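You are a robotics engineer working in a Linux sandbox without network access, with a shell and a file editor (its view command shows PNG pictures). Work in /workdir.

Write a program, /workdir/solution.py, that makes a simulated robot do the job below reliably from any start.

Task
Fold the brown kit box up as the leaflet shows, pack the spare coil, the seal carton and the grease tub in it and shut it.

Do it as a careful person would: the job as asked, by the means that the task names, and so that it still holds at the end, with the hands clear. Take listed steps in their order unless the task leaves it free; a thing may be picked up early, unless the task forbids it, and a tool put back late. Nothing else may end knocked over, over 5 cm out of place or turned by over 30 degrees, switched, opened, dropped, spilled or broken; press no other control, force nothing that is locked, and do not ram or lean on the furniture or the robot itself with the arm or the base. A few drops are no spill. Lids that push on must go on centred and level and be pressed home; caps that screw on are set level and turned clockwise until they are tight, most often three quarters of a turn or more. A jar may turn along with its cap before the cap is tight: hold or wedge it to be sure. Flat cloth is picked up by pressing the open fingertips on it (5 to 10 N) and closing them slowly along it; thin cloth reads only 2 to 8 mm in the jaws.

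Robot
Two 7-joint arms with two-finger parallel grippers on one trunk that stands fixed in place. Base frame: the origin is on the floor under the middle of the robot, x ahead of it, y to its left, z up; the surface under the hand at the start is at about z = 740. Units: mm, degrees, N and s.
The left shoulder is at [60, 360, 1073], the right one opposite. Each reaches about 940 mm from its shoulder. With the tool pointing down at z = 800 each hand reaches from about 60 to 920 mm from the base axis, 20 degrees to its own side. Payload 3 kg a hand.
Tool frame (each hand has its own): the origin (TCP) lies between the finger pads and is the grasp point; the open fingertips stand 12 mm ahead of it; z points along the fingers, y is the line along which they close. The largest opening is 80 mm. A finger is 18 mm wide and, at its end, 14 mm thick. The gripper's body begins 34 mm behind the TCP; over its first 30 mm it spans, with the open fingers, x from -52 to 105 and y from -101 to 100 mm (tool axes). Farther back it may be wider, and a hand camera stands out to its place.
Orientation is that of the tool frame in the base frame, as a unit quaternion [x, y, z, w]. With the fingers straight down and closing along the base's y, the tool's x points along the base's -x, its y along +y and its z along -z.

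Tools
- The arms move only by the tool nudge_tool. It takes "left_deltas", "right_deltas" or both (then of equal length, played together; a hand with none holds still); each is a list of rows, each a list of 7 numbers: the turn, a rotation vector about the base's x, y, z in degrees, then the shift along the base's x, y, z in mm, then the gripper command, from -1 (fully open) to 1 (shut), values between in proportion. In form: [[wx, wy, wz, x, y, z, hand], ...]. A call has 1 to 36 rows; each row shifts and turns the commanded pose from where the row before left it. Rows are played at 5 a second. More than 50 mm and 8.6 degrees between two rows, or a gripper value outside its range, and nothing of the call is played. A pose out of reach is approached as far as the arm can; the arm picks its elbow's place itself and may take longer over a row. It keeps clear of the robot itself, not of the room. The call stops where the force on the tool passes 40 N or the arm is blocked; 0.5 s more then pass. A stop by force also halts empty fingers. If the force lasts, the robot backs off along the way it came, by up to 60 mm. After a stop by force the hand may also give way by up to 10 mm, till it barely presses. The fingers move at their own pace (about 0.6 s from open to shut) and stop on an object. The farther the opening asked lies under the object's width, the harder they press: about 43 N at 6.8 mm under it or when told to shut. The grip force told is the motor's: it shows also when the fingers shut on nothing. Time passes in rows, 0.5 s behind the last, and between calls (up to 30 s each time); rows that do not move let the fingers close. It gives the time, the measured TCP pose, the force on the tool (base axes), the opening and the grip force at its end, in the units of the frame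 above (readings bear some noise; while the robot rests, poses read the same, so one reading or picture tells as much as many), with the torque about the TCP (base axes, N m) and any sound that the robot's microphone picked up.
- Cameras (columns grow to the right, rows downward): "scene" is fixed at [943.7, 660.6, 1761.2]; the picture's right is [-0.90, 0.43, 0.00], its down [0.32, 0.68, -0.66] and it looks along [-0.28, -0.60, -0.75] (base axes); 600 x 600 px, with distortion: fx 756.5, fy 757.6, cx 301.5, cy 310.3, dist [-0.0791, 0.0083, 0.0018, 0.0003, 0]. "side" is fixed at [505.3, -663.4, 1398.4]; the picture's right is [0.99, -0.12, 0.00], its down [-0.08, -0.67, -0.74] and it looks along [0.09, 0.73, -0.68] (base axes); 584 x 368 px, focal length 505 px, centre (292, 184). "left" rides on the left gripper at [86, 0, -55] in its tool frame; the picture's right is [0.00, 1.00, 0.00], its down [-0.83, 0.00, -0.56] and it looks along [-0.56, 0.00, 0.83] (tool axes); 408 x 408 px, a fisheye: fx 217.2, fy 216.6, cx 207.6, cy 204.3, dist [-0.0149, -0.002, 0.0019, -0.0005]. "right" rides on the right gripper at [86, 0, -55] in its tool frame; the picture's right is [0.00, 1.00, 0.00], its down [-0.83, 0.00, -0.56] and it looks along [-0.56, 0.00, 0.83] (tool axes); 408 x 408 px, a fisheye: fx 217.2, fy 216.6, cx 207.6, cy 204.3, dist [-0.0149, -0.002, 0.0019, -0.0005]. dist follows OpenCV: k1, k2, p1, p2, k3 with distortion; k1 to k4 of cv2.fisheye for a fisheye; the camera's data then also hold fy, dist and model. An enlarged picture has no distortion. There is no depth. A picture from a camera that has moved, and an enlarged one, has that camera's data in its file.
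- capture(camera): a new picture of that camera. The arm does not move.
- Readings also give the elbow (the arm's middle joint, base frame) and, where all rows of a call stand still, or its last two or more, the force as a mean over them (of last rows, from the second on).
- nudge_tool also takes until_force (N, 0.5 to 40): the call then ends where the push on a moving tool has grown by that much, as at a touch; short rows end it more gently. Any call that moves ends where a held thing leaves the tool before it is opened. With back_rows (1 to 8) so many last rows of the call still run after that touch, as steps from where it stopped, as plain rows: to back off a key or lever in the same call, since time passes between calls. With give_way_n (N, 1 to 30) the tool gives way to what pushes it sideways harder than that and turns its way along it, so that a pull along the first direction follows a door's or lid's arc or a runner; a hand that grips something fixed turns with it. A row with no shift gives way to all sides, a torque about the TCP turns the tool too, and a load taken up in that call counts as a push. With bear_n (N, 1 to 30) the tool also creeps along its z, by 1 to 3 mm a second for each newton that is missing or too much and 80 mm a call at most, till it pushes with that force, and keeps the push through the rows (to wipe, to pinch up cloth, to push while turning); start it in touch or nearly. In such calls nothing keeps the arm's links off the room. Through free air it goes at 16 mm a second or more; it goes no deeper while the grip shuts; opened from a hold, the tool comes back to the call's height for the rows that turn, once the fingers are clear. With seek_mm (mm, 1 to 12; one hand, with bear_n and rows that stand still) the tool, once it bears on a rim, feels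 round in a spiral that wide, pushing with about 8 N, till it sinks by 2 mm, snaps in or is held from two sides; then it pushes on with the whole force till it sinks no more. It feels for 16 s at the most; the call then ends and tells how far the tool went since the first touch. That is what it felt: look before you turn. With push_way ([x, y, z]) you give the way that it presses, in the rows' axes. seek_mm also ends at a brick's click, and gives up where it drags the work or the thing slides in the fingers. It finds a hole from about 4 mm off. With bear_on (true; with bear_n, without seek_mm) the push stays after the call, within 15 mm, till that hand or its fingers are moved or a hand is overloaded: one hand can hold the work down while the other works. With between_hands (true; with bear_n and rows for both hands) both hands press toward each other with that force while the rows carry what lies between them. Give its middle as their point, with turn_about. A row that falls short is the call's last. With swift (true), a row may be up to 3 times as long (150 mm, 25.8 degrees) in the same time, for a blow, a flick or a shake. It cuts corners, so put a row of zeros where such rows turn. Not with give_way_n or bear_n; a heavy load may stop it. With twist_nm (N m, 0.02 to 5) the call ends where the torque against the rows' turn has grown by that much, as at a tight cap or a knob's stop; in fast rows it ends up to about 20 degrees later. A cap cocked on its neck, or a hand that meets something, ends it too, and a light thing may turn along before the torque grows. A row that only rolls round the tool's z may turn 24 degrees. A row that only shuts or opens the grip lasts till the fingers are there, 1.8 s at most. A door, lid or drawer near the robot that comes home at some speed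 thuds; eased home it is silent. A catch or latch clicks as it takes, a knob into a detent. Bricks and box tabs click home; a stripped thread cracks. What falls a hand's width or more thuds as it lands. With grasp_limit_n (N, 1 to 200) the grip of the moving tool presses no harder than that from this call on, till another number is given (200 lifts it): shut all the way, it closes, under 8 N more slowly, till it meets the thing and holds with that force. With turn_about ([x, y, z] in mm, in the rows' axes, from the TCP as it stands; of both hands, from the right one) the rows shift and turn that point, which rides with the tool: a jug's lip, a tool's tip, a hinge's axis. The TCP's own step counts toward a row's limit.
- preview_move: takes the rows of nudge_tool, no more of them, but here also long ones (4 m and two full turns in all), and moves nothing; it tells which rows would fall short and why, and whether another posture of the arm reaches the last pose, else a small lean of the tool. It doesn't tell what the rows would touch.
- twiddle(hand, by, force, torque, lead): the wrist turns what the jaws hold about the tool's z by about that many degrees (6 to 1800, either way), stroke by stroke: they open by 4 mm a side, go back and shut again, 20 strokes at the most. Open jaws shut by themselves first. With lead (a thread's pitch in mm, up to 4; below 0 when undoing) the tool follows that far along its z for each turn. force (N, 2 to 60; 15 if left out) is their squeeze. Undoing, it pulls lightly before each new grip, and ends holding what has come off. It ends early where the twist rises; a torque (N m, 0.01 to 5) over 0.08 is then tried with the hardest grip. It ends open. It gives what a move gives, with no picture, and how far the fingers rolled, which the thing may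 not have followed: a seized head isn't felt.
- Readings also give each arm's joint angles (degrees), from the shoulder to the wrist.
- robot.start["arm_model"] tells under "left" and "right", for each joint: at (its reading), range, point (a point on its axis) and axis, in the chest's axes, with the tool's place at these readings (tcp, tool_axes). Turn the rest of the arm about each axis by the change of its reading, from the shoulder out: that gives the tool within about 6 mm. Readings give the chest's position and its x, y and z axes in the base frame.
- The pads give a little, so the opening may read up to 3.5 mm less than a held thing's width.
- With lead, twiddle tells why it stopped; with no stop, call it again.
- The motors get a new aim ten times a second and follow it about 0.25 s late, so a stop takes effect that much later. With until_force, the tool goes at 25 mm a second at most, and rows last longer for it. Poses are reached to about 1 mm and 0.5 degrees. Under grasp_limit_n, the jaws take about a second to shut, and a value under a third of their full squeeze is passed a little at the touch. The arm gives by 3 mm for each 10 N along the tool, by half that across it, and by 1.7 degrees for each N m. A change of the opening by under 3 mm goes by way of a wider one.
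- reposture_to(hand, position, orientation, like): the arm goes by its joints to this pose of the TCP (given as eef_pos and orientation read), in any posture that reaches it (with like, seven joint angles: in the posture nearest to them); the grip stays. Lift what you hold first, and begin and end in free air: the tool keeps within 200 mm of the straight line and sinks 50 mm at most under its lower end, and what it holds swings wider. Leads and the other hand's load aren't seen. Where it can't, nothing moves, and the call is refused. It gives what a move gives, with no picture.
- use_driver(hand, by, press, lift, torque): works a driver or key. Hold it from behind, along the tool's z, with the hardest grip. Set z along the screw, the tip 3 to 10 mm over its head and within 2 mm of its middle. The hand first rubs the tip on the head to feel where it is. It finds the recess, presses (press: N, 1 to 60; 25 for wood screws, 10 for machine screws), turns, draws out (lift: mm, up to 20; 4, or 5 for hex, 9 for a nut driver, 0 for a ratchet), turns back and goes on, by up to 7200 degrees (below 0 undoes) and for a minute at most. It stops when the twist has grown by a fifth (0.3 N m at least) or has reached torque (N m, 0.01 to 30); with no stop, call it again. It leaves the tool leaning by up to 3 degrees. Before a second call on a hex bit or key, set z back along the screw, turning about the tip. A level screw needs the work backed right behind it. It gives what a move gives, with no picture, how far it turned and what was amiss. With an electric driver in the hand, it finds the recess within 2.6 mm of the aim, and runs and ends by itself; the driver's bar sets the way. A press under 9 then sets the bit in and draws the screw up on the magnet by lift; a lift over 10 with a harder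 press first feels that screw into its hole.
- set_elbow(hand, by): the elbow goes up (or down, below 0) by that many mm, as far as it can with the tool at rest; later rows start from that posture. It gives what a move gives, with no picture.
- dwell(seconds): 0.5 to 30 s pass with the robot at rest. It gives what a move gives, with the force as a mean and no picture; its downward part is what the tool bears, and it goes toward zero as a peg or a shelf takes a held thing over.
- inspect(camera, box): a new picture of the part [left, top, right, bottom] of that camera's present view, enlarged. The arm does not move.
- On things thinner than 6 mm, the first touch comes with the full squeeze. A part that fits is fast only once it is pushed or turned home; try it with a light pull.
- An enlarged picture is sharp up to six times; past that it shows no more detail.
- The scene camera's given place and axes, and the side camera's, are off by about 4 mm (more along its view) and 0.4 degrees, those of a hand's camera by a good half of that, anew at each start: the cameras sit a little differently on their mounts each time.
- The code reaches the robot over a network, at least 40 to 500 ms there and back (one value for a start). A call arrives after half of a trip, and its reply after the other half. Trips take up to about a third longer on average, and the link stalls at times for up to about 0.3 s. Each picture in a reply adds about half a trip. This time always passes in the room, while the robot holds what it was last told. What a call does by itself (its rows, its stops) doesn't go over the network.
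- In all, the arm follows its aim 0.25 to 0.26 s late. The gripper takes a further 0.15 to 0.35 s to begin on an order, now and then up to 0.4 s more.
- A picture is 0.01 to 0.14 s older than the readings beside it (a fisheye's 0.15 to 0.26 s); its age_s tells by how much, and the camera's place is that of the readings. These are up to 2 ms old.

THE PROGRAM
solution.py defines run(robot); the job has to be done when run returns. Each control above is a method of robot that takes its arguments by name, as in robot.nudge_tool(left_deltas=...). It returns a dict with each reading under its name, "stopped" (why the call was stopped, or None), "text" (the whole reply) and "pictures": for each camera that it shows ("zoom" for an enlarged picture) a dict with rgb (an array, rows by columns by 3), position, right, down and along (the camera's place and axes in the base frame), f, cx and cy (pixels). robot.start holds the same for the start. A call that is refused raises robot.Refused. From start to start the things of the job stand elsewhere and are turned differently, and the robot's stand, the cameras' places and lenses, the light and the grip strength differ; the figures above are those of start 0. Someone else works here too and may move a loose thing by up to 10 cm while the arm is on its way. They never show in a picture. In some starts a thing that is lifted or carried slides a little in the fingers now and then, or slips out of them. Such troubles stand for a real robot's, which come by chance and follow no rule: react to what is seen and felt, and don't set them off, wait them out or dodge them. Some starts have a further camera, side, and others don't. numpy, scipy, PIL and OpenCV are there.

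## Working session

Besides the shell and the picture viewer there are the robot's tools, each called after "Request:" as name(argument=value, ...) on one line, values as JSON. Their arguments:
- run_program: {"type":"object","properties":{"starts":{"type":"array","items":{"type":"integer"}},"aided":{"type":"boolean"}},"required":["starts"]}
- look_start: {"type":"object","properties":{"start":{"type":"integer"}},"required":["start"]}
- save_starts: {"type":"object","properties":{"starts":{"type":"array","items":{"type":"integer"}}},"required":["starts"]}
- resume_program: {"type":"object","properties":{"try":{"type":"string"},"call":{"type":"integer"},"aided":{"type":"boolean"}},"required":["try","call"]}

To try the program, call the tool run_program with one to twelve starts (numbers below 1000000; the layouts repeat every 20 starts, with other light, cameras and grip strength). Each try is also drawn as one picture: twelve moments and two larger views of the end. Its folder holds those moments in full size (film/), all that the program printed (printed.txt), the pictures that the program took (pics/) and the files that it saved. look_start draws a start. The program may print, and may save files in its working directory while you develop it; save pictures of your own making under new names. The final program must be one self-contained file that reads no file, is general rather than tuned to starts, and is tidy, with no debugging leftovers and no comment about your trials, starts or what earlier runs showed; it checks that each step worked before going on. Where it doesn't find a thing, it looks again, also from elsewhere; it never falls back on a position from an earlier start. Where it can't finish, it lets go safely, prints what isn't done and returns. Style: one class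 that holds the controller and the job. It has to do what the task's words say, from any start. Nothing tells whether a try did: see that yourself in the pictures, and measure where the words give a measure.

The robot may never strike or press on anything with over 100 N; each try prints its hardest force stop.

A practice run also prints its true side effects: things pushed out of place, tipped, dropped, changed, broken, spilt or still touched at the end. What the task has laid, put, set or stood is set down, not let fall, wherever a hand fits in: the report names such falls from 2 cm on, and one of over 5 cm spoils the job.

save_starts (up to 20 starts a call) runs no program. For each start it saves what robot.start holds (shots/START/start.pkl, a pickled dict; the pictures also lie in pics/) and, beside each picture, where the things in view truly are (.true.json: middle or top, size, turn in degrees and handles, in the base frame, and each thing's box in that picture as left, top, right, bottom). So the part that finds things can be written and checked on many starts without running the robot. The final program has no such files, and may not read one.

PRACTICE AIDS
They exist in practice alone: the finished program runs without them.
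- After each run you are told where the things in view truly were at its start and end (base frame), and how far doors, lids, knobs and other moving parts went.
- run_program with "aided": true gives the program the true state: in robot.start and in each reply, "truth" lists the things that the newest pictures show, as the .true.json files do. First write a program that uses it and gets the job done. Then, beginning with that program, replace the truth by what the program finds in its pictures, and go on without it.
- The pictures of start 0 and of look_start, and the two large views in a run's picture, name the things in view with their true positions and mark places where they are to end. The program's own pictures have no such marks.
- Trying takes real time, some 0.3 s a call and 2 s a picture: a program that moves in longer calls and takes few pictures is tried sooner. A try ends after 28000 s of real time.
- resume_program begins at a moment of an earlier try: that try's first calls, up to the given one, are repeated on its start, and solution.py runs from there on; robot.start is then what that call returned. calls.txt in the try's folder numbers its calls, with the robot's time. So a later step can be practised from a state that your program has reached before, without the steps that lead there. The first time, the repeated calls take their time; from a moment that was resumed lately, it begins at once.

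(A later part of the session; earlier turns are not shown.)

Request:
run_program(starts=[60,4,14,13,2,18], aided=true)

```text
start 60: the program ran to its end; ended at 1002 s after 583 calls; force stops 0; side effects: none; picture: runs/040_start60/film.png
truly, at the start (base frame, mm): brown kit box middle [551.0, -33.0, 741.0], turned -102.0 degrees; spare coil middle [527.0, 180.0, 754.0], turned 120.0 degrees; brown kit box inside top [553.0, -34.0, 743.0], turned -102.0 degrees; seal carton middle [693.0, 196.0, 753.0], turned 73.0 degrees; grease tub middle [635.0, -268.0, 754.0], turned 151.0 degrees; brown kit box left side middle [572.0, 68.0, 741.0], turned to 0.0 degrees (shut 90.0, open 0.0); brown kit box left front ear middle [481.0, 86.0, 741.0], turned to -0.0 degrees (shut 90.0, open 0.0); sprue bush middle [628.0, 407.0, 761.0], turned -90.0 degrees; brown kit box left back ear middle [660.0, 49.0, 741.0], turned to 0.0 degrees (shut 90.0, open 0.0); brown kit box right side middle [530.0, -135.0, 741.0], turned to 0.0 degrees (shut 90.0, open 0.0); lifting eye middle [688.0, 407.0, 773.0], turned -90.0 degrees; brown kit box right back ear middle [619.0, -152.0, 741.0], turned to 0.0 degrees (shut 90.0, open 0.0); locating ring middle [538.0, 402.0, 745.0], turned 90.0 degrees; brown kit box right front ear middle [439.0, -116.0, 741.0], turned to -0.0 degrees (shut 90.0, open 0.0); brown kit box right lid wing middle [708.0, -160.0, 741.0], turned to 0.0 degrees (shut 90.0, open 0.0); guide pillar middle [628.0, 467.0, 761.0], turned -90.0 degrees
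truly, at the end (base frame, mm): brown kit box middle [399.0, 0.0, 784.0], turned -91.0 degrees; spare coil middle [527.0, 215.0, 754.0], turned 90.0 degrees; brown kit box inside top [401.0, 0.0, 784.0], turned -91.0 degrees; seal carton middle [693.0, 196.0, 753.0], turned 73.0 degrees; grease tub middle [635.0, -268.0, 754.0], turned 151.0 degrees; brown kit box left front ear middle [360.0, 55.0, 841.0], turned to 89.5 degrees (shut 90.0, open 0.0); brown kit box right side middle [411.0, -81.0, 801.0], turned to 89.7 degrees (shut 90.0, open 0.0); brown kit box left side middle [413.0, 82.0, 801.0], turned to 89.8 degrees (shut 90.0, open 0.0); brown kit box wall top middle [373.0, 1.0, 858.0], turned to 86.1 degrees (shut 90.0, open 0.0); brown kit box front wall middle [357.0, 1.0, 843.0], turned to 89.3 degrees (shut 90.0, open 0.0); brown kit box inner wall middle [363.0, 1.0, 839.0], turned to 92.9 degrees (shut 90.0, open 0.0); brown kit box right back ear middle [464.0, -58.0, 759.0], turned to 85.1 degrees (shut 90.0, open 0.0); brown kit box left back ear middle [466.0, 57.0, 759.0], turned to 85.2 degrees (shut 90.0, open 0.0); brown kit box right lid wing middle [562.0, -77.0, 757.0], turned to 98.0 degrees (shut 90.0, open 0.0); brown kit box left lid wing middle [564.0, 73.0, 757.0], turned to 97.3 degrees (shut 90.0, open 0.0); brown kit box back wall middle [475.0, -1.0, 741.0], turned to 37.7 degrees (shut 90.0, open 0.0)
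truly, parts that move: brown kit box left side turns from 90 (shut) to 0 (open) degrees: 0 at the start, 0 to 156.6 on the way, 89.8 at the end; brown kit box left front ear turns from 90 (shut) to 0 (open) degrees: -0 at the start, -63.8 to 150.9 on the way, 89.5 at the end; brown kit box left back ear turns from 90 (shut) to 0 (open) degrees: 0 at the start, -65.6 to 149.4 on the way, 85.2 at the end; brown kit box right side turns from 90 (shut) to 0 (open) degrees: 0 at the start, 0 to 156.5 on the way, 89.7 at the end; brown kit box right back ear turns from 90 (shut) to 0 (open) degrees: 0 at the start, -65.1 to 151.2 on the way, 85.1 at the end; brown kit box right front ear turns from 90 (shut) to 0 (open) degrees: -0 at the start, -63.2 to 148.2 on the way, 89.5 at the end; brown kit box right lid wing turns from 90 (shut) to 0 (open) degrees: 0 at the start, -0.1 to 166.5 on the way, 98 at the end; brown kit box front wall turns from 90 (shut) to 0 (open) degrees: -0 at the start, -0.2 to 91.6 on the way, 89.3 at the end

start 4: the program ran to its end; ended at 5 s after 4 calls; force stops 0; side effects: none; picture: runs/040_start4/film.png
truly, at the start (base frame, mm): brown kit box middle [573.0, 26.0, 741.0], turned -104.0 degrees; spare coil middle [573.0, 183.0, 754.0], turned 147.0 degrees; brown kit box inside top [575.0, 26.0, 743.0], turned -104.0 degrees; seal carton middle [719.0, 180.0, 753.0], turned -41.0 degrees; grease tub middle [629.0, -245.0, 754.0], turned 106.0 degrees; brown kit box left front ear middle [508.0, 149.0, 741.0], turned to -0.0 degrees (shut 90.0, open 0.0); brown kit box left side middle [598.0, 127.0, 741.0], turned to 0.0 degrees (shut 90.0, open 0.0); sprue bush middle [628.0, 357.0, 761.0], turned -90.0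 degrees; locating ring middle [538.0, 352.0, 745.0], turned 90.0 degrees; lifting eye middle [688.0, 357.0, 773.0], turned -90.0 degrees; brown kit box front wall middle [485.0, 48.0, 741.0], turned to -0.0 degrees (shut 90.0, open 0.0); brown kit box wall top middle [461.0, 54.0, 741.0], turned to -0.0 degrees (shut 90.0, open 0.0); brown kit box inner wall middle [437.0, 60.0, 741.0], turned to 0.0 degrees (shut 90.0, open 0.0); brown kit box left back ear middle [685.0, 105.0, 741.0], turned to 0.0 degrees (shut 90.0, open 0.0); core insert middle [538.0, 415.0, 751.0], turned -90.0 degrees; spacer block middle [443.0, 407.0, 757.0], turned -90.0 degrees
truly, at the end (base frame, mm): brown kit box middle [573.0, 26.0, 741.0], turned -104.0 degrees; spare coil middle [573.0, 183.0, 754.0], turned 147.0 degrees; brown kit box inside top [575.0, 26.0, 743.0], turned -104.0 degrees; seal carton middle [719.0, 180.0, 753.0], turned -41.0 degrees; grease tub middle [629.0, -245.0, 754.0], turned 106.0 degrees; brown kit box left front ear middle [508.0, 149.0, 741.0], turned to -0.0 degrees (shut 90.0, open 0.0); brown kit box left side middle [598.0, 127.0, 741.0], turned to 0.0 degrees (shut 90.0, open 0.0); brown kit box right side middle [549.0, -74.0, 741.0], turned to 0.0 degrees (shut 90.0, open 0.0); brown kit box inner wall middle [437.0, 60.0, 741.0], turned to 0.0 degrees (shut 90.0, open 0.0); brown kit box wall top middle [461.0, 54.0, 741.0], turned to -0.0 degrees (shut 90.0, open 0.0); brown kit box right front ear middle [459.0, -52.0, 741.0], turned to -0.0 degrees (shut 90.0, open 0.0); brown kit box front wall middle [485.0, 48.0, 741.0], turned to -0.0 degrees (shut 90.0, open 0.0); locating ring middle [538.0, 352.0, 745.0], turned 90.0 degrees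; sprue bush middle [628.0, 357.0, 761.0], turned -90.0 degrees; spacer block middle [443.0, 407.0, 757.0], turned -90.0 degrees; brown kit box right back ear middle [636.0, -95.0, 741.0], turned to 0.0 degrees (shut 90.0, open 0.0)
truly, parts that move: brown kit box left front ear turns from 90 (shut) to 0 (open) degrees: -0 at the start, -0 to -0 on the way, -0 at the end; brown kit box left side turns from 90 (shut) to 0 (open) degrees: 0 at the start, 0 to 0 on the way, 0 at the end; brown kit box front wall turns from 90 (shut) to 0 (open) degrees: -0 at the start, -0 to -0 on the way, -0 at the end; brown kit box wall top turns from 90 (shut) to 0 (open) degrees: -0 at the start, -0 to -0 on the way, -0 at the end; brown kit box inner wall turns from 90 (shut) to 0 (open) degrees: 0 at the start, 0 to 0 on the way, 0 at the end; brown kit box left back ear turns from 90 (shut) to 0 (open) degrees: 0 at the start, 0 to 0 on the way, 0 at the end; brown kit box right side turns from 90 (shut) to 0 (open) degrees: 0 at the start, 0 to 0 on the way, 0 at the end; brown kit box right front ear turns from 90 (shut) to 0 (open) degrees: -0 at the start, -0 to -0 on the way, -0 at the end

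start 14: the program ran to its end; ended at 6 s after 4 calls; force stops 0; side effects: none; picture: runs/040_start14/film.png
truly, at the start (base frame, mm): brown kit box middle [589.0, 60.0, 741.0], turned -110.0 degrees; spare coil middle [456.0, 232.0, 754.0], turned -113.0 degrees; brown kit box inside top [591.0, 60.0, 743.0], turned -110.0 degrees; seal carton middle [534.0, 322.0, 753.0], turned -36.0 degrees; grease tub middle [526.0, -262.0, 754.0], turned 34.0 degrees; sprue bush middle [628.0, 407.0, 761.0], turned -90.0 degrees; lifting eye middle [688.0, 407.0, 773.0], turned -90.0 degrees; locating ring middle [538.0, 402.0, 745.0], turned 90.0 degrees; guide pillar middle [628.0, 467.0, 761.0], turned -90.0 degrees; return spring middle [688.0, 467.0, 769.0], turned -90.0 degrees; core insert middle [538.0, 465.0, 751.0], turned -90.0 degrees; brown kit box right back ear middle [638.0, -67.0, 741.0], turned to 0.0 degrees (shut 90.0, open 0.0); pin holder middle [658.0, 467.0, 754.0], turned -90.0 degrees; brown kit box right lid wing middle [724.0, -89.0, 741.0], turned to 0.0 degrees (shut 90.0, open 0.0); guide pillar middle [628.0, 527.0, 761.0], turned -90.0 degrees; spacer block middle [443.0, 457.0, 757.0], turned -90.0 degrees
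truly, at the end (base frame, mm): brown kit box middle [589.0, 60.0, 741.0], turned -110.0 degrees; spare coil middle [456.0, 232.0, 754.0], turned -113.0 degrees; brown kit box inside top [591.0, 60.0, 743.0], turned -110.0 degrees; seal carton middle [534.0, 322.0, 753.0], turned -36.0 degrees; grease tub middle [526.0, -262.0, 754.0], turned 34.0 degrees; brown kit box left front ear middle [538.0, 189.0, 741.0], turned to -0.0 degrees (shut 90.0, open 0.0); brown kit box inner wall middle [458.0, 109.0, 741.0], turned to 0.0 degrees (shut 90.0, open 0.0); brown kit box wall top middle [481.0, 101.0, 741.0], turned to -0.0 degrees (shut 90.0, open 0.0); brown kit box front wall middle [504.0, 92.0, 741.0], turned to -0.0 degrees (shut 90.0, open 0.0); brown kit box left side middle [625.0, 157.0, 741.0], turned to 0.0 degrees (shut 90.0, open 0.0); brown kit box right side middle [553.0, -36.0, 741.0], turned to 0.0 degrees (shut 90.0, open 0.0); brown kit box right front ear middle [466.0, -4.0, 741.0], turned to -0.0 degrees (shut 90.0, open 0.0); locating ring middle [538.0, 402.0, 745.0], turned 90.0 degrees; brown kit box right back ear middle [638.0, -67.0, 741.0], turned to 0.0 degrees (shut 90.0, open 0.0); sprue bush middle [628.0, 407.0, 761.0], turned -90.0 degrees; brown kit box left back ear middle [709.0, 125.0, 741.0], turned to 0.0 degrees (shut 90.0, open 0.0)
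truly, parts that move: brown kit box right back ear turns from 90 (shut) to 0 (open) degrees: 0 at the start, 0 to 0 on the way, 0 at the end; brown kit box right lid wing turns from 90 (shut) to 0 (open) degrees: 0 at the start, 0 to 0 on the way, 0 at the end; brown kit box left front ear turns from 90 (shut) to 0 (open) degrees: -0 at the start, -0 to -0 on the way, -0 at the end; brown kit box inner wall turns from 90 (shut) to 0 (open) degrees: 0 at the start, 0 to 0 on the way, 0 at the end; brown kit box wall top turns from 90 (shut) to 0 (open) degrees: -0 at the start, -0 to -0 on the way, -0 at the end; brown kit box front wall turns from 90 (shut) to 0 (open) degrees: -0 at the start, -0 to -0 on the way, -0 at the end; brown kit box left side turns from 90 (shut) to 0 (open) degrees: 0 at the start, 0 to 0 on the way, 0 at the end; brown kit box right side turns from 90 (shut) to 0 (open) degrees: 0 at the start, 0 to 0 on the way, 0 at the end

start 13: the program ran to its end; ended at 6 s after 4 calls; force stops 0; side effects: none; picture: runs/040_start13/film.png
truly, at the start (base frame, mm): brown kit box middle [588.0, -136.0, 741.0], turned -88.0 degrees; spare coil middle [616.0, 134.0, 754.0], turned 9.0 degrees; brown kit box inside top [590.0, -136.0, 743.0], turned -88.0 degrees; seal carton middle [493.0, 162.0, 753.0], turned 170.0 degrees; grease tub middle [653.0, -320.0, 754.0], turned -125.0 degrees; brown kit box right front ear middle [499.0, -242.0, 741.0], turned to -0.0 degrees (shut 90.0, open 0.0); sprue bush middle [678.0, 257.0, 761.0], turned -90.0 degrees; brown kit box right side middle [592.0, -239.0, 741.0], turned to 0.0 degrees (shut 90.0, open 0.0); lifting eye middle [738.0, 257.0, 773.0], turned -90.0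 degrees; guide pillar middle [678.0, 317.0, 761.0], turned -90.0 degrees; locating ring middle [588.0, 252.0, 745.0], turned 90.0 degrees; return spring middle [738.0, 317.0, 769.0], turned -90.0 degrees; core insert middle [588.0, 315.0, 751.0], turned -90.0 degrees; pin holder middle [708.0, 317.0, 754.0], turned -90.0 degrees; guide pillar middle [678.0, 377.0, 761.0], turned -90.0 degrees; brown kit box front wall middle [498.0, -139.0, 741.0], turned to -0.0 degrees (shut 90.0, open 0.0)
truly, at the end (base frame, mm): brown kit box middle [588.0, -136.0, 741.0], turned -88.0 degrees; spare coil middle [616.0, 134.0, 754.0], turned 9.0 degrees; brown kit box inside top [590.0, -136.0, 743.0], turned -88.0 degrees; seal carton middle [493.0, 162.0, 753.0], turned 170.0 degrees; grease tub middle [653.0, -320.0, 754.0], turned -125.0 degrees; brown kit box right front ear middle [499.0, -242.0, 741.0], turned to -0.0 degrees (shut 90.0, open 0.0); spacer block middle [493.0, 307.0, 757.0], turned -90.0 degrees; brown kit box wall top middle [473.0, -140.0, 741.0], turned to -0.0 degrees (shut 90.0, open 0.0); brown kit box front wall middle [498.0, -139.0, 741.0], turned to -0.0 degrees (shut 90.0, open 0.0); brown kit box inner wall middle [448.0, -141.0, 741.0], turned to 0.0 degrees (shut 90.0, open 0.0); locating ring middle [588.0, 252.0, 745.0], turned 90.0 degrees; brown kit box right side middle [592.0, -239.0, 741.0], turned to 0.0 degrees (shut 90.0, open 0.0); core insert middle [588.0, 315.0, 751.0], turned -90.0 degrees; spacer block middle [493.0, 377.0, 757.0], turned -90.0 degrees; brown kit box left front ear middle [492.0, -36.0, 741.0], turned to -0.0 degrees (shut 90.0, open 0.0); sprue bush middle [678.0, 257.0, 761.0], turned -90.0 degrees
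truly, parts that move: brown kit box right front ear turns from 90 (shut) to 0 (open) degrees: -0 at the start, -0 to -0 on the way, -0 at the end; brown kit box right side turns from 90 (shut) to 0 (open) degrees: 0 at the start, 0 to 0 on the way, 0 at the end; brown kit box front wall turns from 90 (shut) to 0 (open) degrees: -0 at the start, -0 to -0 on the way, -0 at the end; brown kit box wall top turns from 90 (shut) to 0 (open) degrees: -0 at the start, -0 to -0 on the way, -0 at the end; brown kit box inner wall turns from 90 (shut) to 0 (open) degrees: 0 at the start, 0 to 0 on the way, 0 at the end; brown kit box left front ear turns from 90 (shut) to 0 (open) degrees: -0 at the start, -0 to -0 on the way, -0 at the end

start 2: the program ran to its end; ended at 673 s after 376 calls; force stops 3, the hardest at 40 N; side effects: none; picture: runs/040_start2/film.png
truly, at the start (base frame, mm): brown kit box middle [473.0, -91.0, 741.0], turned -87.0 degrees; spare coil middle [474.0, 64.0, 754.0], turned 155.0 degrees; brown kit box inside top [475.0, -91.0, 743.0], turned -87.0 degrees; seal carton middle [621.0, 98.0, 753.0], turned 0.0 degrees; grease tub middle [370.0, -325.0, 754.0], turned 88.0 degrees; lifting eye middle [588.0, 307.0, 773.0], turned -90.0 degrees; sprue bush middle [528.0, 307.0, 761.0], turned -90.0 degrees; brown kit box right side middle [478.0, -194.0, 741.0], turned to 0.0 degrees (shut 90.0, open 0.0); brown kit box right back ear middle [568.0, -189.0, 741.0], turned to 0.0 degrees (shut 90.0, open 0.0); return spring middle [588.0, 367.0, 769.0], turned -90.0 degrees; brown kit box right front ear middle [385.0, -199.0, 741.0], turned to -0.0 degrees (shut 90.0, open 0.0); guide pillar middle [528.0, 367.0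, 761.0], turned -90.0 degrees; locating ring middle [438.0, 302.0, 745.0], turned 90.0 degrees; pin holder middle [558.0, 367.0, 754.0], turned -90.0 degrees; brown kit box left back ear middle [558.0, 16.0, 741.0], turned to 0.0 degrees (shut 90.0, open 0.0); brown kit box right lid wing middle [656.0, -175.0, 741.0], turned to 0.0 degrees (shut 90.0, open 0.0)
truly, at the end (base frame, mm): brown kit box middle [398.0, -20.0, 742.0], turned -102.0 degrees; spare coil middle [475.0, 215.0, 754.0], turned 180.0 degrees; brown kit box inside top [400.0, -20.0, 743.0], turned -102.0 degrees; seal carton middle [625.0, 215.0, 753.0], turned 90.0 degrees; grease tub middle [370.0, -325.0, 754.0], turned 88.0 degrees; brown kit box right back ear middle [452.0, -91.0, 765.0], turned to 86.0 degrees (shut 90.0, open 0.0); brown kit box left front ear middle [344.0, 50.0, 766.0], turned to 86.7 degrees (shut 90.0, open 0.0); brown kit box right lid wing middle [554.0, -147.0, 742.0], turned to 0.3 degrees (shut 90.0, open 0.0); brown kit box left side middle [415.0, 63.0, 763.0], turned to 82.8 degrees (shut 90.0, open 0.0); brown kit box back wall middle [487.0, -38.0, 742.0], turned to -0.0 degrees (shut 90.0, open 0.0); brown kit box lid middle [570.0, -56.0, 742.0], turned to 0.0 degrees (shut 90.0, open 0.0); brown kit box inner wall middle [265.0, 8.0, 764.0], turned to 0.5 degrees (shut 90.0, open 0.0); brown kit box right side middle [381.0, -101.0, 763.0], turned to 85.1 degrees (shut 90.0, open 0.0); brown kit box wall top middle [287.0, 4.0, 755.0], turned to 7.1 degrees (shut 90.0, open 0.0); brown kit box front wall middle [310.0, -1.0, 747.0], turned to 15.9 degrees (shut 90.0, open 0.0); brown kit box left back ear middle [477.0, 25.0, 766.0], turned to 83.6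 degrees (shut 90.0, open 0.0)
truly, parts that move: brown kit box right side turns from 90 (shut) to 0 (open) degrees: 0 at the start, 0 to 158.4 on the way, 85.1 at the end; brown kit box right back ear turns from 90 (shut) to 0 (open) degrees: 0 at the start, -71.4 to 150.3 on the way, 86 at the end; brown kit box right front ear turns from 90 (shut) to 0 (open) degrees: -0 at the start, -62.9 to 153.7 on the way, 87.5 at the end; brown kit box left back ear turns from 90 (shut) to 0 (open) degrees: 0 at the start, -65.9 to 146.8 on the way, 83.6 at the end; brown kit box right lid wing turns from 90 (shut) to 0 (open) degrees: 0 at the start, 0 to 0.3 on the way, 0.3 at the end; brown kit box back wall turns from 90 (shut) to 0 (open) degrees: -0 at the start, -1.4 to 1.1 on the way, -0 at the end; brown kit box front wall turns from 90 (shut) to 0 (open) degrees: -0 at the start, -0.2 to 40 on the way, 15.9 at the end; brown kit box wall top turns from 90 (shut) to 0 (open) degrees: -0 at the start, -0.4 to 22.5 on the way, 7.1 at the end

start 18: the program ran to its end; ended at 171 s after 90 calls; force stops 0; side effects: none; picture: runs/040_start18/film.png
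truly, at the start (base frame, mm): brown kit box middle [707.0, -101.0, 741.0], turned 87.0 degrees; spare coil middle [563.0, 164.0, 754.0], turned -12.0 degrees; brown kit box inside top [705.0, -101.0, 743.0], turned 87.0 degrees; seal carton middle [679.0, 137.0, 753.0], turned 109.0 degrees; grease tub middle [618.0, -287.0, 754.0], turned 105.0 degrees; brown kit box left lid wing middle [524.0, -186.0, 741.0], turned to 0.0 degrees (shut 90.0, open 0.0); brown kit box left back ear middle [613.0, -200.0, 741.0], turned to 0.0 degrees (shut 90.0, open 0.0); brown kit box left side middle [703.0, -204.0, 741.0], turned to 0.0 degrees (shut 90.0, open 0.0); brown kit box lid middle [531.0, -93.0, 741.0], turned to 0.0 degrees (shut 90.0, open 0.0); brown kit box back wall middle [616.0, -97.0, 741.0], turned to -0.0 degrees (shut 90.0, open 0.0); locating ring middle [588.0, 302.0, 745.0], turned 90.0 degrees; brown kit box lid flap middle [450.0, -90.0, 741.0], turned to 0.0 degrees (shut 90.0, open 0.0); spacer block middle [493.0, 357.0, 757.0], turned -90.0 degrees; brown kit box right lid wing middle [532.0, 0.0, 741.0], turned to 0.0 degrees (shut 90.0, open 0.0); sprue bush middle [678.0, 307.0, 761.0], turned -90.0 degrees; brown kit box right back ear middle [622.0, 6.0, 741.0], turned to 0.0 degrees (shut 90.0, open 0.0)
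truly, at the end (base frame, mm): brown kit box middle [707.0, -101.0, 741.0], turned 87.0 degrees; spare coil middle [430.0, 285.0, 754.0], turned 0.0 degrees; brown kit box inside top [705.0, -101.0, 743.0], turned 87.0 degrees; seal carton middle [678.0, 270.0, 770.0], turned 96.0 degrees; grease tub middle [779.0, 250.0, 754.0], turned 39.0 degrees; brown kit box right back ear middle [622.0, 6.0, 741.0], turned to 0.0 degrees (shut 90.0, open 0.0); brown kit box left back ear middle [613.0, -200.0, 741.0], turned to 0.0 degrees (shut 90.0, open 0.0); brown kit box left side middle [703.0, -204.0, 741.0], turned to 0.0 degrees (shut 90.0, open 0.0); brown kit box right lid wing middle [532.0, 0.0, 741.0], turned to 0.0 degrees (shut 90.0, open 0.0); brown kit box right side middle [712.0, 2.0, 741.0], turned to 0.0 degrees (shut 90.0, open 0.0); brown kit box left lid wing middle [524.0, -186.0, 741.0], turned to 0.0 degrees (shut 90.0, open 0.0); brown kit box back wall middle [616.0, -97.0, 741.0], turned to -0.0 degrees (shut 90.0, open 0.0); brown kit box lid middle [531.0, -93.0, 741.0], turned to 0.0 degrees (shut 90.0, open 0.0); brown kit box left front ear middle [795.0, -208.0, 741.0], turned to -0.0 degrees (shut 90.0, open 0.0); brown kit box right front ear middle [804.0, -2.0, 741.0], turned to -0.0 degrees (shut 90.0, open 0.0); sprue bush middle [678.0, 307.0, 761.0], turned -90.0 degrees
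truly, parts that move: brown kit box left lid wing turns from 90 (shut) to 0 (open) degrees: 0 at the start, 0 to 0 on the way, 0 at the end; brown kit box left back ear turns from 90 (shut) to 0 (open) degrees: 0 at the start, 0 to 0 on the way, 0 at the end; brown kit box left side turns from 90 (shut) to 0 (open) degrees: 0 at the start, 0 to 0 on the way, 0 at the end; brown kit box lid turns from 90 (shut) to 0 (open) degrees: 0 at the start, 0 to 0 on the way, 0 at the end; brown kit box back wall turns from 90 (shut) to 0 (open) degrees: -0 at the start, -0 to -0 on the way, -0 at the end; brown kit box lid flap turns from 90 (shut) to 0 (open) degrees: 0 at the start, 0 to 0 on the way, 0 at the end; brown kit box right lid wing turns from 90 (shut) to 0 (open) degrees: 0 at the start, 0 to 0 on the way, 0 at the end; brown kit box right back ear turns from 90 (shut) to 0 (open) degrees: 0 at the start, 0 to 0 on the way, 0 at the end
```

```bash
cd /workdir/runs; tail -4 040_start4/log.txt; grep -c . 040_start60/log.txt; grep -E "##|!!|not done|heard" 040_start60/log.txt | cut -c1-200; echo; tail -22 040_start60/log.txt | cut -c1-220; echo; grep -A30 "raise the front" 040_start2/log.txt | cut -c1-220 | head -40
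```

```text
    k = [k for k in ('flap', 'lid', 'back wall') if k in s.T][0]; d = np.array(s.T[k]['centre']) - b['centre']; s.tyaw = np.degrees(np.arctan2(d[1], d[0]))
        ~~~~~~~~~~~~~~~~~~~~~~~~~~~~~~~~~~~~~~~~~~~~~~~~~~~~~^^^
IndexError: list index out of range

116
4 ## clear the spare coil away el 1400 1400 | | d0,0,0 
36 ## lay the blank straight el 1362 1371 | | d0,0,0 
58 ## lay the blank straight AGAIN el 1391 1388 | | d0,0,0 
76 ## lay the blank straight AGAIN el 1391 1388 | | d0,0,0 
95 ## lay the blank straight AGAIN el 1390 1390 | | d0,0,0 
114 ## lay the blank straight AGAIN el 1390 1387 | | d0,0,0 
133 ## lay the blank straight AGAIN el 1386 1386 | | d0,0,0 
165 ## fold the right side el 1385 1386 | | d0,0,0 
240 ## fold the left side el 1386 1384 | | d0,0,0 
314 ## fold the left front ear el 1388 1386 | | d0,0,0 
349 ## fold the left front ear AGAIN el 1385 1385 | | d0,0,0 
391 ## fold the left back ear el 1378 1379 | | d0,0,0 
432 ## fold the right front ear el 1375 1379 | | d0,0,0 
474 ## fold the right back ear el 1379 1383 | | d0,0,0 
516 ## raise the front wall el 1379 1378 | | d0,0,0 
591 ## raise the front wall AGAIN el 1378 1379 | | d0,0,0 
628 ## lock the front wall el 1376 1381 | | d0,0,0 
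685 roll_front:492 | iw=100 wt=80 | d4,0,0 L-3,2,21 heard: click, click
723 ## fold the back wall el 1372 1378 | | d0,0,0 
760 ## fold the left wing el 1375 1394 | | d0,0,0 t39 
840 ## fold the right wing el 1376 1395 | | d0,0,0 t38 
918 ## fold the flap el 1379 1396 | | d0,0,0 t38 
953 !! the finger misses the edge w=29.5,0.1 | | d-1,2,-1 t38 L-10,2,28 R14,-1,-0
962 ## fold the flap AGAIN el 1376 1398 | | d0,0,0 t38 
992 !! the finger misses the edge w=30.5,0.0 | | d0,0,0 t38 L-6,4,28 R10,-2,2
The job is not done: too many

840 ## fold the right wing el 1376 1395 | | d0,0,0 t38 
876 lift_edge:359 | rw=4 | d0,0,0 t38 L-3,4,23 R1,-13,-0
877 lift_edge:359 | rw=11 | d0,0,0 t38 L-3,3,23 R-0,-12,-1
879 lift_edge:359 | rw=20 | d0,0,0 t38 L-4,4,23 R-0,-12,-1
881 lift_edge:359 | rw=28 | d0,0,0 t38 L-4,4,23 R-1,-10,1
882 lift_edge:359 | rw=39 | d0,0,0 t38 L-4,4,23 R-3,-12,4
884 lift_edge:359 | rw=47 | d0,0,0 t38 L-4,3,23 R-2,-10,4
886 lift_edge:359 | rw=50 | d0,0,0 t38 L-3,4,24 R-2,-8,3
887 lift_edge:362 | rw=23 | d0,0,0 t38 L-3,4,23
898 overfold:377 | rw=82 | d0,0,0 t38 L-3,2,24 R-0,-5,-0
902 overfold:379 | rw=166 | d0,0,0 t38 L-2,3,23 R1,-1,3
911 overfold:381 | rw=98 | d0,0,0 t38 L-3,3,24
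918 ## fold the flap el 1379 1396 | | d0,0,0 t38 
943 lift_edge:354 | f=3 | d0,0,0 t38 L-10,5,29 R6,1,0
953 !! the finger misses the edge w=29.5,0.1 | | d-1,2,-1 t38 L-10,2,28 R14,-1,-0
956 withdraw:268 | f=9 | d-1,2,-1 t38 L-9,2,29
962 ## fold the flap AGAIN el 1376 1398 | | d0,0,0 t38 
988 lift_edge:354 | f=12 | d0,0,0 t38 L-5,5,28 R7,-1,1
992 !! the finger misses the edge w=30.5,0.0 | | d0,0,0 t38 L-6,4,28 R10,-2,2
995 withdraw:268 | f=16 | d0,0,0 t38 L-5,4,28
The job is not done: too many
1001 END | bw=38 f=16 fw=89 iw=93 lbe=85 lfe=90 ls=90 lw=97 rbe=85 rfe=90 rs=90 rw=98 wt=86 | d0,0,0 t38 

567 ## raise the front wall el 1397 1399 | | d0,0,0 
602 lift_edge:359 | fw=4 | d1,0,0 L-4,4,-1 R-0,-3,23
603 lift_edge:359 | fw=8 iw=5 wt=6 | d1,0,0 L-4,2,-1 R-0,-3,22
605 lift_edge:359 | fw=13 iw=8 wt=10 | d1,0,0 L-4,3,-1 R0,-3,22
607 lift_edge:359 | fw=19 | d2,0,0 L-4,2,1 R0,-4,23
608 lift_edge:359 | fw=27 | d2,0,0 L-4,2,1 R0,-3,22
610 lift_edge:362 | fw=7 iw=-0 wt=-0 | d2,0,0 R0,-3,23
636 raise_front:458 | fw=40 iw=13 wt=22 | d3,1,0 L-3,2,3 R1,-2,23
639 raise_front:460 | fw=16 iw=0 wt=7 | d2,0,0 R1,-1,22
646 ## lock the front wall el 1335 1400 | | d0,0,0 
665 !! roll_front:477 out of reachleft hand out of reach, approached as far as the arm can: row 9 (row 9: the arm would meet the robot's body; short by 7.0 mm and 0.0 degrees[array([-209.2,   42.6,   19.7])] | | d0,0,0 R
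665 !! out of reach w=35.7,79.7 | | d0,0,0 R-7,-5,25
673 !! look:280 out of reachleft hand out of reach, approached as far as the arm can: row 6 (row 6: joint 5, 6 at its end (1 is at the shoulder); short by 6.0 mm and 1.[array([-89.9, 108.3, 181. ]), array([130. , -74.5, 
The job is not done: out of reach
673 END | fw=16 lbe=84 lfe=87 ls=83 rbe=86 rfe=88 rs=85 wt=7 | d0,0,0 
```

```bash
cd /workdir/runs; sed -n '/fold the left front ear el/,/fold the left back ear/p;/raise the front wall el/,/fold the left wing/p' 040_start60/log.txt | cut -c1-150; grep -E "##|!!" 040_start2/log.txt | cut -c1-150 | head -20;  cut -c1-200 040_start18/log.txt | tail -12
```

```text
314 ## fold the left front ear el 1388 1386 | | d0,0,0 
336 step:429 | lfe=72 | d-0,0,0 t1 R-5,-3,18
339 step:430 | lfe=66 | d23,-8,1 
341 step:435 | lfe=45 | d23,-8,1 
349 ## fold the left front ear AGAIN el 1385 1385 | | d0,0,0 
372 step:429 | lfe=70 ls=89 | d0,0,0 R-5,-3,19
376 step:430 | lfe=151 | d1,-1,0 R-1,-2,18
383 step:433 | lfe=86 ls=85 | d1,-1,0 R-1,-2,18
391 ## fold the left back ear el 1378 1379 | | d0,0,0 
516 ## raise the front wall el 1379 1378 | | d0,0,0 
549 lift_edge:359 | fw=4 | d3,0,0 L-5,2,-0 R-2,-1,21
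551 lift_edge:359 | fw=8 iw=4 wt=5 | d3,0,0 L-3,1,-0 R-3,-1,22
552 lift_edge:359 | fw=12 iw=8 wt=9 | d3,0,0 L-3,1,0 R-3,-1,22
554 lift_edge:359 | fw=18 | d3,0,0 L-4,2,0 R-2,-3,21
556 lift_edge:359 | fw=26 | d3,0,0 L-4,2,-0 R-1,-2,22
558 lift_edge:362 | fw=6 iw=-0 wt=-1 | d3,0,0 R-1,-2,21
581 raise_front:458 | fw=32 iw=13 wt=34 | d4,0,0 L-2,2,2 R0,-2,21
584 raise_front:460 | fw=11 iw=0 wt=13 | d4,0,0 R-1,-1,21
591 ## raise the front wall AGAIN el 1378 1379 | | d0,0,0 
603 raise_front:455 | fw=1 iw=-3 wt=7 | d0,0,0 R-6,-4,26
605 raise_front:456 | fw=9 wt=10 | d0,0,0 R-5,-3,24
618 raise_front:458 | fw=42 iw=7 wt=26 | d2,1,0 R-2,-2,24
620 raise_front:460 | fw=17 iw=1 wt=13 | d2,1,0 R-2,-2,23
628 ## lock the front wall el 1376 1381 | | d0,0,0 
650 roll_front:480 | fw=49 iw=10 wt=32 | d1,0,0 L-2,0,3 R-4,-3,23
661 roll_front:482 | fw=86 iw=50 lfe=89 ls=88 rfe=89 wt=80 | d1,1,0 L7,-1,4 R-5,-2,23
664 roll_front:483 | iw=54 wt=93 | d1,1,0 L2,1,4 R-5,-1,22
666 roll_front:484 | iw=46 | d-8,-0,0 
670 roll_front:485 | rs=89 | d-8,-0,0 
673 roll_front:486 | wt=96 | d-9,-0,0 L-1,-0,3
675 roll_front:487 | iw=61 | d-3,-0,0 
678 roll_front:488 | fw=90 iw=109 wt=71 | d3,0,0 L-1,1,3
683 roll_front:492 | iw=105 wt=75 | d3,0,0 L-3,2,15
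685 roll_front:492 | iw=100 wt=80 | d4,0,0 L-3,2,21 heard: click, click
708 roll_front:499 | iw=96 wt=85 | d4,0,0 L2,-1,8 R-4,-6,21
713 roll_front:500 | iw=93 wt=88 | d4,0,0 L-0,-1,6
723 ## fold the back wall el 1372 1378 | | d0,0,0 
743 fold_back_wall:523 | bw=84 lbe=89 rbe=89 | d4,-1,0 t86 
750 fold_back_wall:525 | bw=48 lbe=86 rbe=86 | d-1,-2,0 t48 
752 fold_back_wall:526 | bw=39 | d-1,-2,0 t39 
760 ## fold the left wing el 1375 1394 | | d0,0,0 t39 
4 ## clear the spare coil away el 1400 1398 | | d0,0,0 
38 ## clear the seal carton away el 1382 1396 | | d0,0,0 
73 ## lay the blank straight el 1382 1394 | | d0,0,0 
88 !! drag_blank:334 stopped in row 10 (right hand): the force on the tool passed its limit[array([ 9.9, 44.7,  3.2])] | | d-24,29,-1 
88 !! stopped in row 10 (right hand): the force on the tool passed w=80.1,80.1 | | d-24,29,-1 
93 ## lay the blank straight AGAIN el 1382 1395 | | d0,0,0 
114 ## lay the blank straight AGAIN el 1399 1400 | | d0,0,0 
151 ## fold the right side el 1399 1400 | | d0,0,0 
212 !! overfold:379 stopped in row 13 (left hand): the arm was blocked (hand on something [array([  0.7, -64.6,  25.7])] | rs=134 | d1,3,0 L1,2,3 R1,-
212 !! stopped in row 13 (left hand): the arm was blocked (hand on  w=50.0,0.2 | | d1,3,0 L1,2,3 R1,-2,2
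219 ## fold the right side AGAIN el 1397 1398 | | d0,0,0 
258 ## fold the left side el 1400 1399 | | d0,0,0 
280 !! lift_edge:354 stopped in row 6 (left hand): the force on the tool passed its limit a[array([ -1.2, 141. ,   0.9])] | | d1,-4,0 
280 !! stopped in row 6 (left hand): the force on the tool passed i w=7.7,50.1 | | d1,-4,0 
290 ## fold the left side AGAIN el 1399 1398 | | d0,0,0 
370 ## fold the left front ear el 1401 1400 | | d0,0,0 
412 ## fold the left back ear el 1396 1399 | | d0,0,0 
434 !! step:430 stopped in row 6 (right hand): the force on the tool passed its limit [array([90. , 59.2, 42.4])] | | d-1,-23,-11 
434 !! stopped in row 6 (right hand): the force on the tool passed  w=0.0,79.7 | | d-1,-23,-11 
442 ## fold the left back ear AGAIN el 1398 1400 | | d0,0,0 
4 ## clear the grease tub away el 1399 1402 | | d0,0,0 
25 !! set_down:568 out of reachright hand out of reach, approached as far as the arm can: row 10 (row 10: the arm is stretched; short by 11.0 mm and 0.0 degrees)[array([ -13.1, -188. ,   46. ])] | | d
25 !! out of reach w=79.8,43.2 | | d0,0,0 
33 ## clear the grease tub away AGAIN el 1340 1365 | | d0,0,0 
52 !! the grease tub has slipped out w=4.0,79.8 | | d0,0,0 
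60 ## clear the grease tub away AGAIN el 1342 1363 | | d0,0,0 
92 ## clear the spare coil away el 1344 1365 | | d0,0,0 
124 ## clear the seal carton away el 1344 1366 | | d0,0,0 
154 ## clear the seal carton away AGAIN el 1341 1366 | | d0,0,0 
164 !! a finger lands on the seal carton w=80.0,79.8 | | d0,0,0 
The job is not done: too many
170 END | | d0,0,0 
```

View /workdir/runs/040_start2/film.png

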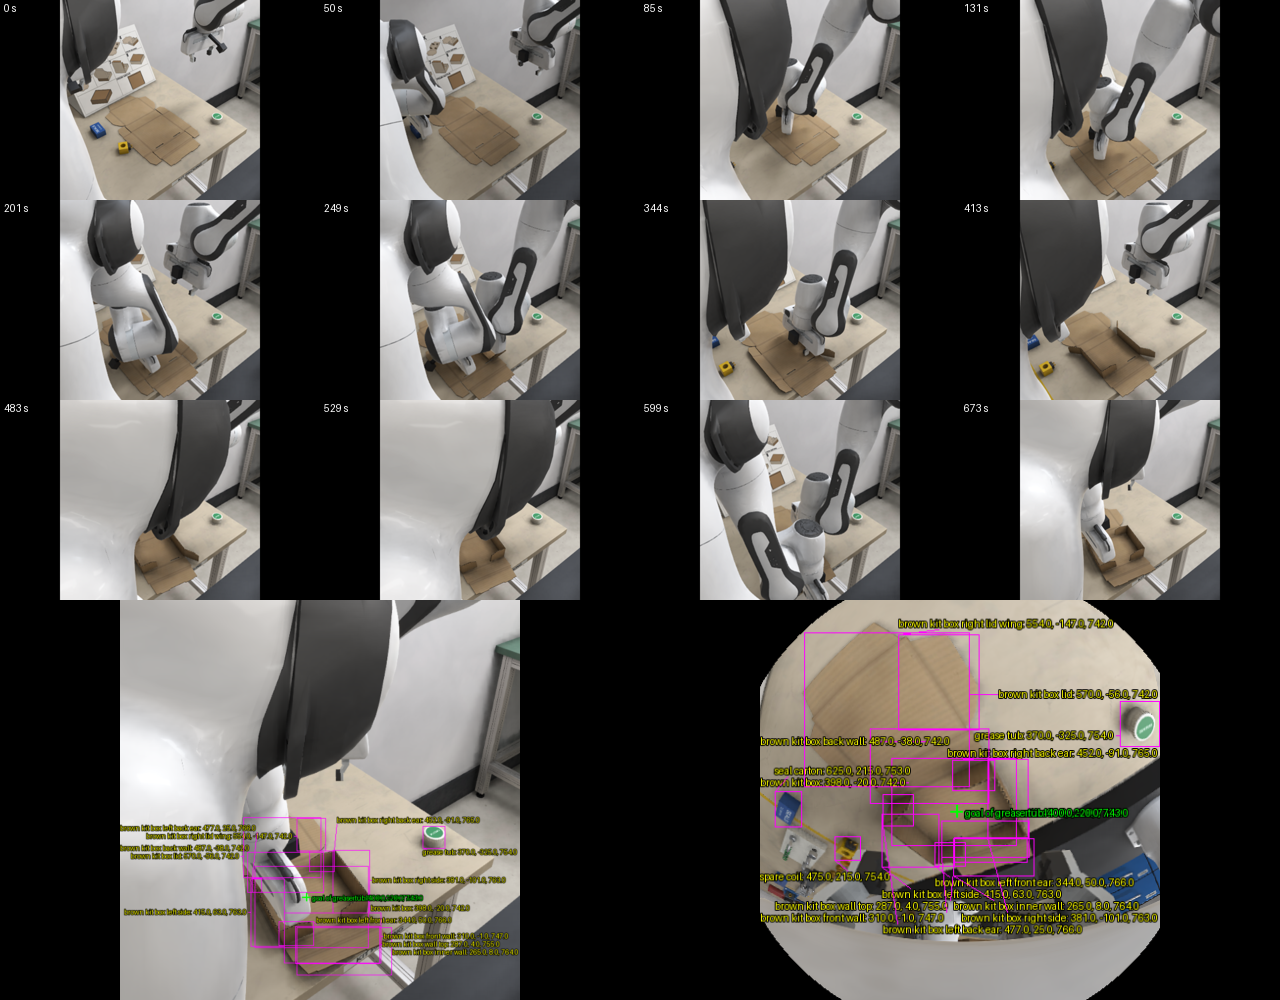

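```bash
cd /workdir/runs; sed -n '/lay the blank straight el/,/fold the left front ear el/p;/fold the left back ear el/,/fold the left back ear AG/p' 040_start2/log.txt | grep -v "lift_edge:359" | cut -c1-170; sed -n '334p;354p;379p' 040_start2/solution.py; grep -n -i -E "stop|block" 040_start2/calls.txt | grep -v "as was asked" | cut -c1-400 | head; head -5 040_start2/calls.txt | cut -c1-200;  grep overfold:381 040_start60/log.txt | cut -c1-100
```

```text
73 ## lay the blank straight el 1382 1394 | | d0,0,0 
88 !! drag_blank:334 stopped in row 10 (right hand): the force on the tool passed its limit[array([ 9.9, 44.7,  3.2])] | | d-24,29,-1 
88 !! stopped in row 10 (right hand): the force on the tool passed w=80.1,80.1 | | d-24,29,-1 
93 ## lay the blank straight AGAIN el 1382 1395 | | d0,0,0 
114 ## lay the blank straight AGAIN el 1399 1400 | | d0,0,0 
151 ## fold the right side el 1399 1400 | | d0,0,0 
196 lift_edge:362 | rs=23 | d1,1,0 L-3,6,24
208 overfold:377 | rs=87 | d0,0,0 L-2,4,24 R-1,-4,1
212 !! overfold:379 stopped in row 13 (left hand): the arm was blocked (hand on something [array([  0.7, -64.6,  25.7])] | rs=134 | d1,3,0 L1,2,3 R1,-2,2
212 !! stopped in row 13 (left hand): the arm was blocked (hand on  w=50.0,0.2 | | d1,3,0 L1,2,3 R1,-2,2
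214 withdraw:268 | rs=71 | d2,16,0 
219 ## fold the right side AGAIN el 1397 1398 | | d0,0,0 
239 overfold:377 | rs=87 | d0,0,0 L-4,3,23
243 overfold:379 | rbe=-70 rfe=-63 rs=158 | d1,0,0 L-4,4,23 R-5,-14,24
252 overfold:381 | rbe=-39 rfe=-34 rs=93 | d1,1,0 L-2,5,24
258 ## fold the left side el 1400 1399 | | d0,0,0 
280 !! lift_edge:354 stopped in row 6 (left hand): the force on the tool passed its limit a[array([ -1.2, 141. ,   0.9])] | | d1,-4,0 
280 !! stopped in row 6 (left hand): the force on the tool passed i w=7.7,50.1 | | d1,-4,0 
290 ## fold the left side AGAIN el 1399 1398 | | d0,0,0 
338 lift_edge:362 | ls=24 | d1,0,0 R-3,-6,28
350 overfold:377 | ls=85 | d0,0,0 L-1,4,1 R-2,-4,28
354 overfold:379 | lbe=-41 lfe=-41 ls=151 | d0,0,0 L-5,12,15 R-3,-6,28
363 overfold:381 | lbe=-36 lfe=-34 ls=91 | d0,0,0 R-2,-5,28
370 ## fold the left front ear el 1401 1400 | | d0,0,0 
412 ## fold the left back ear el 1396 1399 | | d0,0,0 
428 step:427 | ls=79 | d0,0,0 L-4,-8,27 R-1,-2,18
432 step:429 | lbe=-29 ls=92 | d6,-17,-9 L20,11,24 R-8,-2,17
434 !! step:430 stopped in row 6 (right hand): the force on the tool passed its limit [array([90. , 59.2, 42.4])] | | d-1,-23,-11 
434 !! stopped in row 6 (right hand): the force on the tool passed  w=0.0,79.7 | | d-1,-23,-11 
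436 withdraw:268 | ls=89 | d-1,-23,-11 
442 ## fold the left back ear AGAIN el 1398 1400 | | d0,0,0 
        self.go('right', [(position, rotation, opening), (position, turn(Z, twist) @ rotation, opening)],
        if not self.creep(hand, -out, force, 12):
        self.go(hand, [behind(fold) for fold in np.linspace(95, angle, 14)], step=4, still=2)
1 4.1 s nudge_tool
2 4.3 s capture
3 4.7 s capture
4 5.0 s capture
5 6.9 s nudge_tool
233 overfold:381 | rbe=-35 rfe=-34 rs=91 | d1,0,0 L-2,6,22
307 overfold:381 | lbe=-35 lfe=-34 ls=91 | d-0,1,0 R-1,-5,21
833 overfold:381 | lw=97 | d0,0,0 t39 R-5,-4,25
911 overfold:381 | rw=98 | d0,0,0 t38 L-3,3,24
```

```bash
cd /workdir/runs; python3 - <<'E'
import pickle,glob,numpy as np
np.set_printoptions(precision=0,suppress=True)
for d in ('040_start60','040_start2'):
    for f in sorted(glob.glob(d+'/v0*box.pkl'))[:9]:
        v=pickle.load(open(f,'rb')); print(f[-13:],v['origin'][:2],round(v['yaw']),'true',v['pose'][0][:2],round(v['pose'][1]))
E
cd ..; python3 - <<'E'
import pickle,glob,numpy as np,cv2
ims=[]
for d in (60,4,14,13,2,18):
    f=glob.glob(f'runs/040_start{d}/v001_table.pkl')
    if f:
        v=pickle.load(open(f[0],'rb')); ims.append(np.vstack([p['rgb'] for p in v['pics']]))
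cv2.imwrite('/tmp/m.png',np.hstack(ims)[:,:,::-1])
E
```

```text
/v003_box.pkl [551. -33.] -12 true [551. -33.] -12
/v004_box.pkl [551. -33.] -12 true [551. -33.] -12
/v005_box.pkl [487.   2.] -2 true [512.  -7.] -10
/v006_box.pkl [487.   1.] -2 true [497.   3.] -8
/v007_box.pkl [487.   1.] -1 true [493.   4.] -7
/v008_box.pkl [487.   1.] -1 true [490.   4.] -6
/v009_box.pkl [487.   1.] -1 true [488.   4.] -5
/v010_box.pkl [487.   1.] -1 true [490.   3.] -4
/v012_box.pkl [490.   3.] -4 true [490.   3.] -4
/v003_box.pkl [473. -91.] 3 true [473. -91.] 3
/v005_box.pkl [473. -91.] 3 true [473. -91.] 3
/v006_box.pkl [473. -91.] 3 true [473. -91.] 3
/v007_box.pkl [473. -91.] 3 true [448. -63.] 2
/v008_box.pkl [385.  -0.] 0 true [401. -15.] 1
/v009_box.pkl [385.  -0.] 0 true [389.  -3.] 0
/v011_box.pkl [389.  -3.] 0 true [389.  -3.] 0
/v012_box.pkl [389.  -3.] 0 true [390.  -2.] 0
/v013_box.pkl [390.  -2.] 0 true [392.  14.] 0
```

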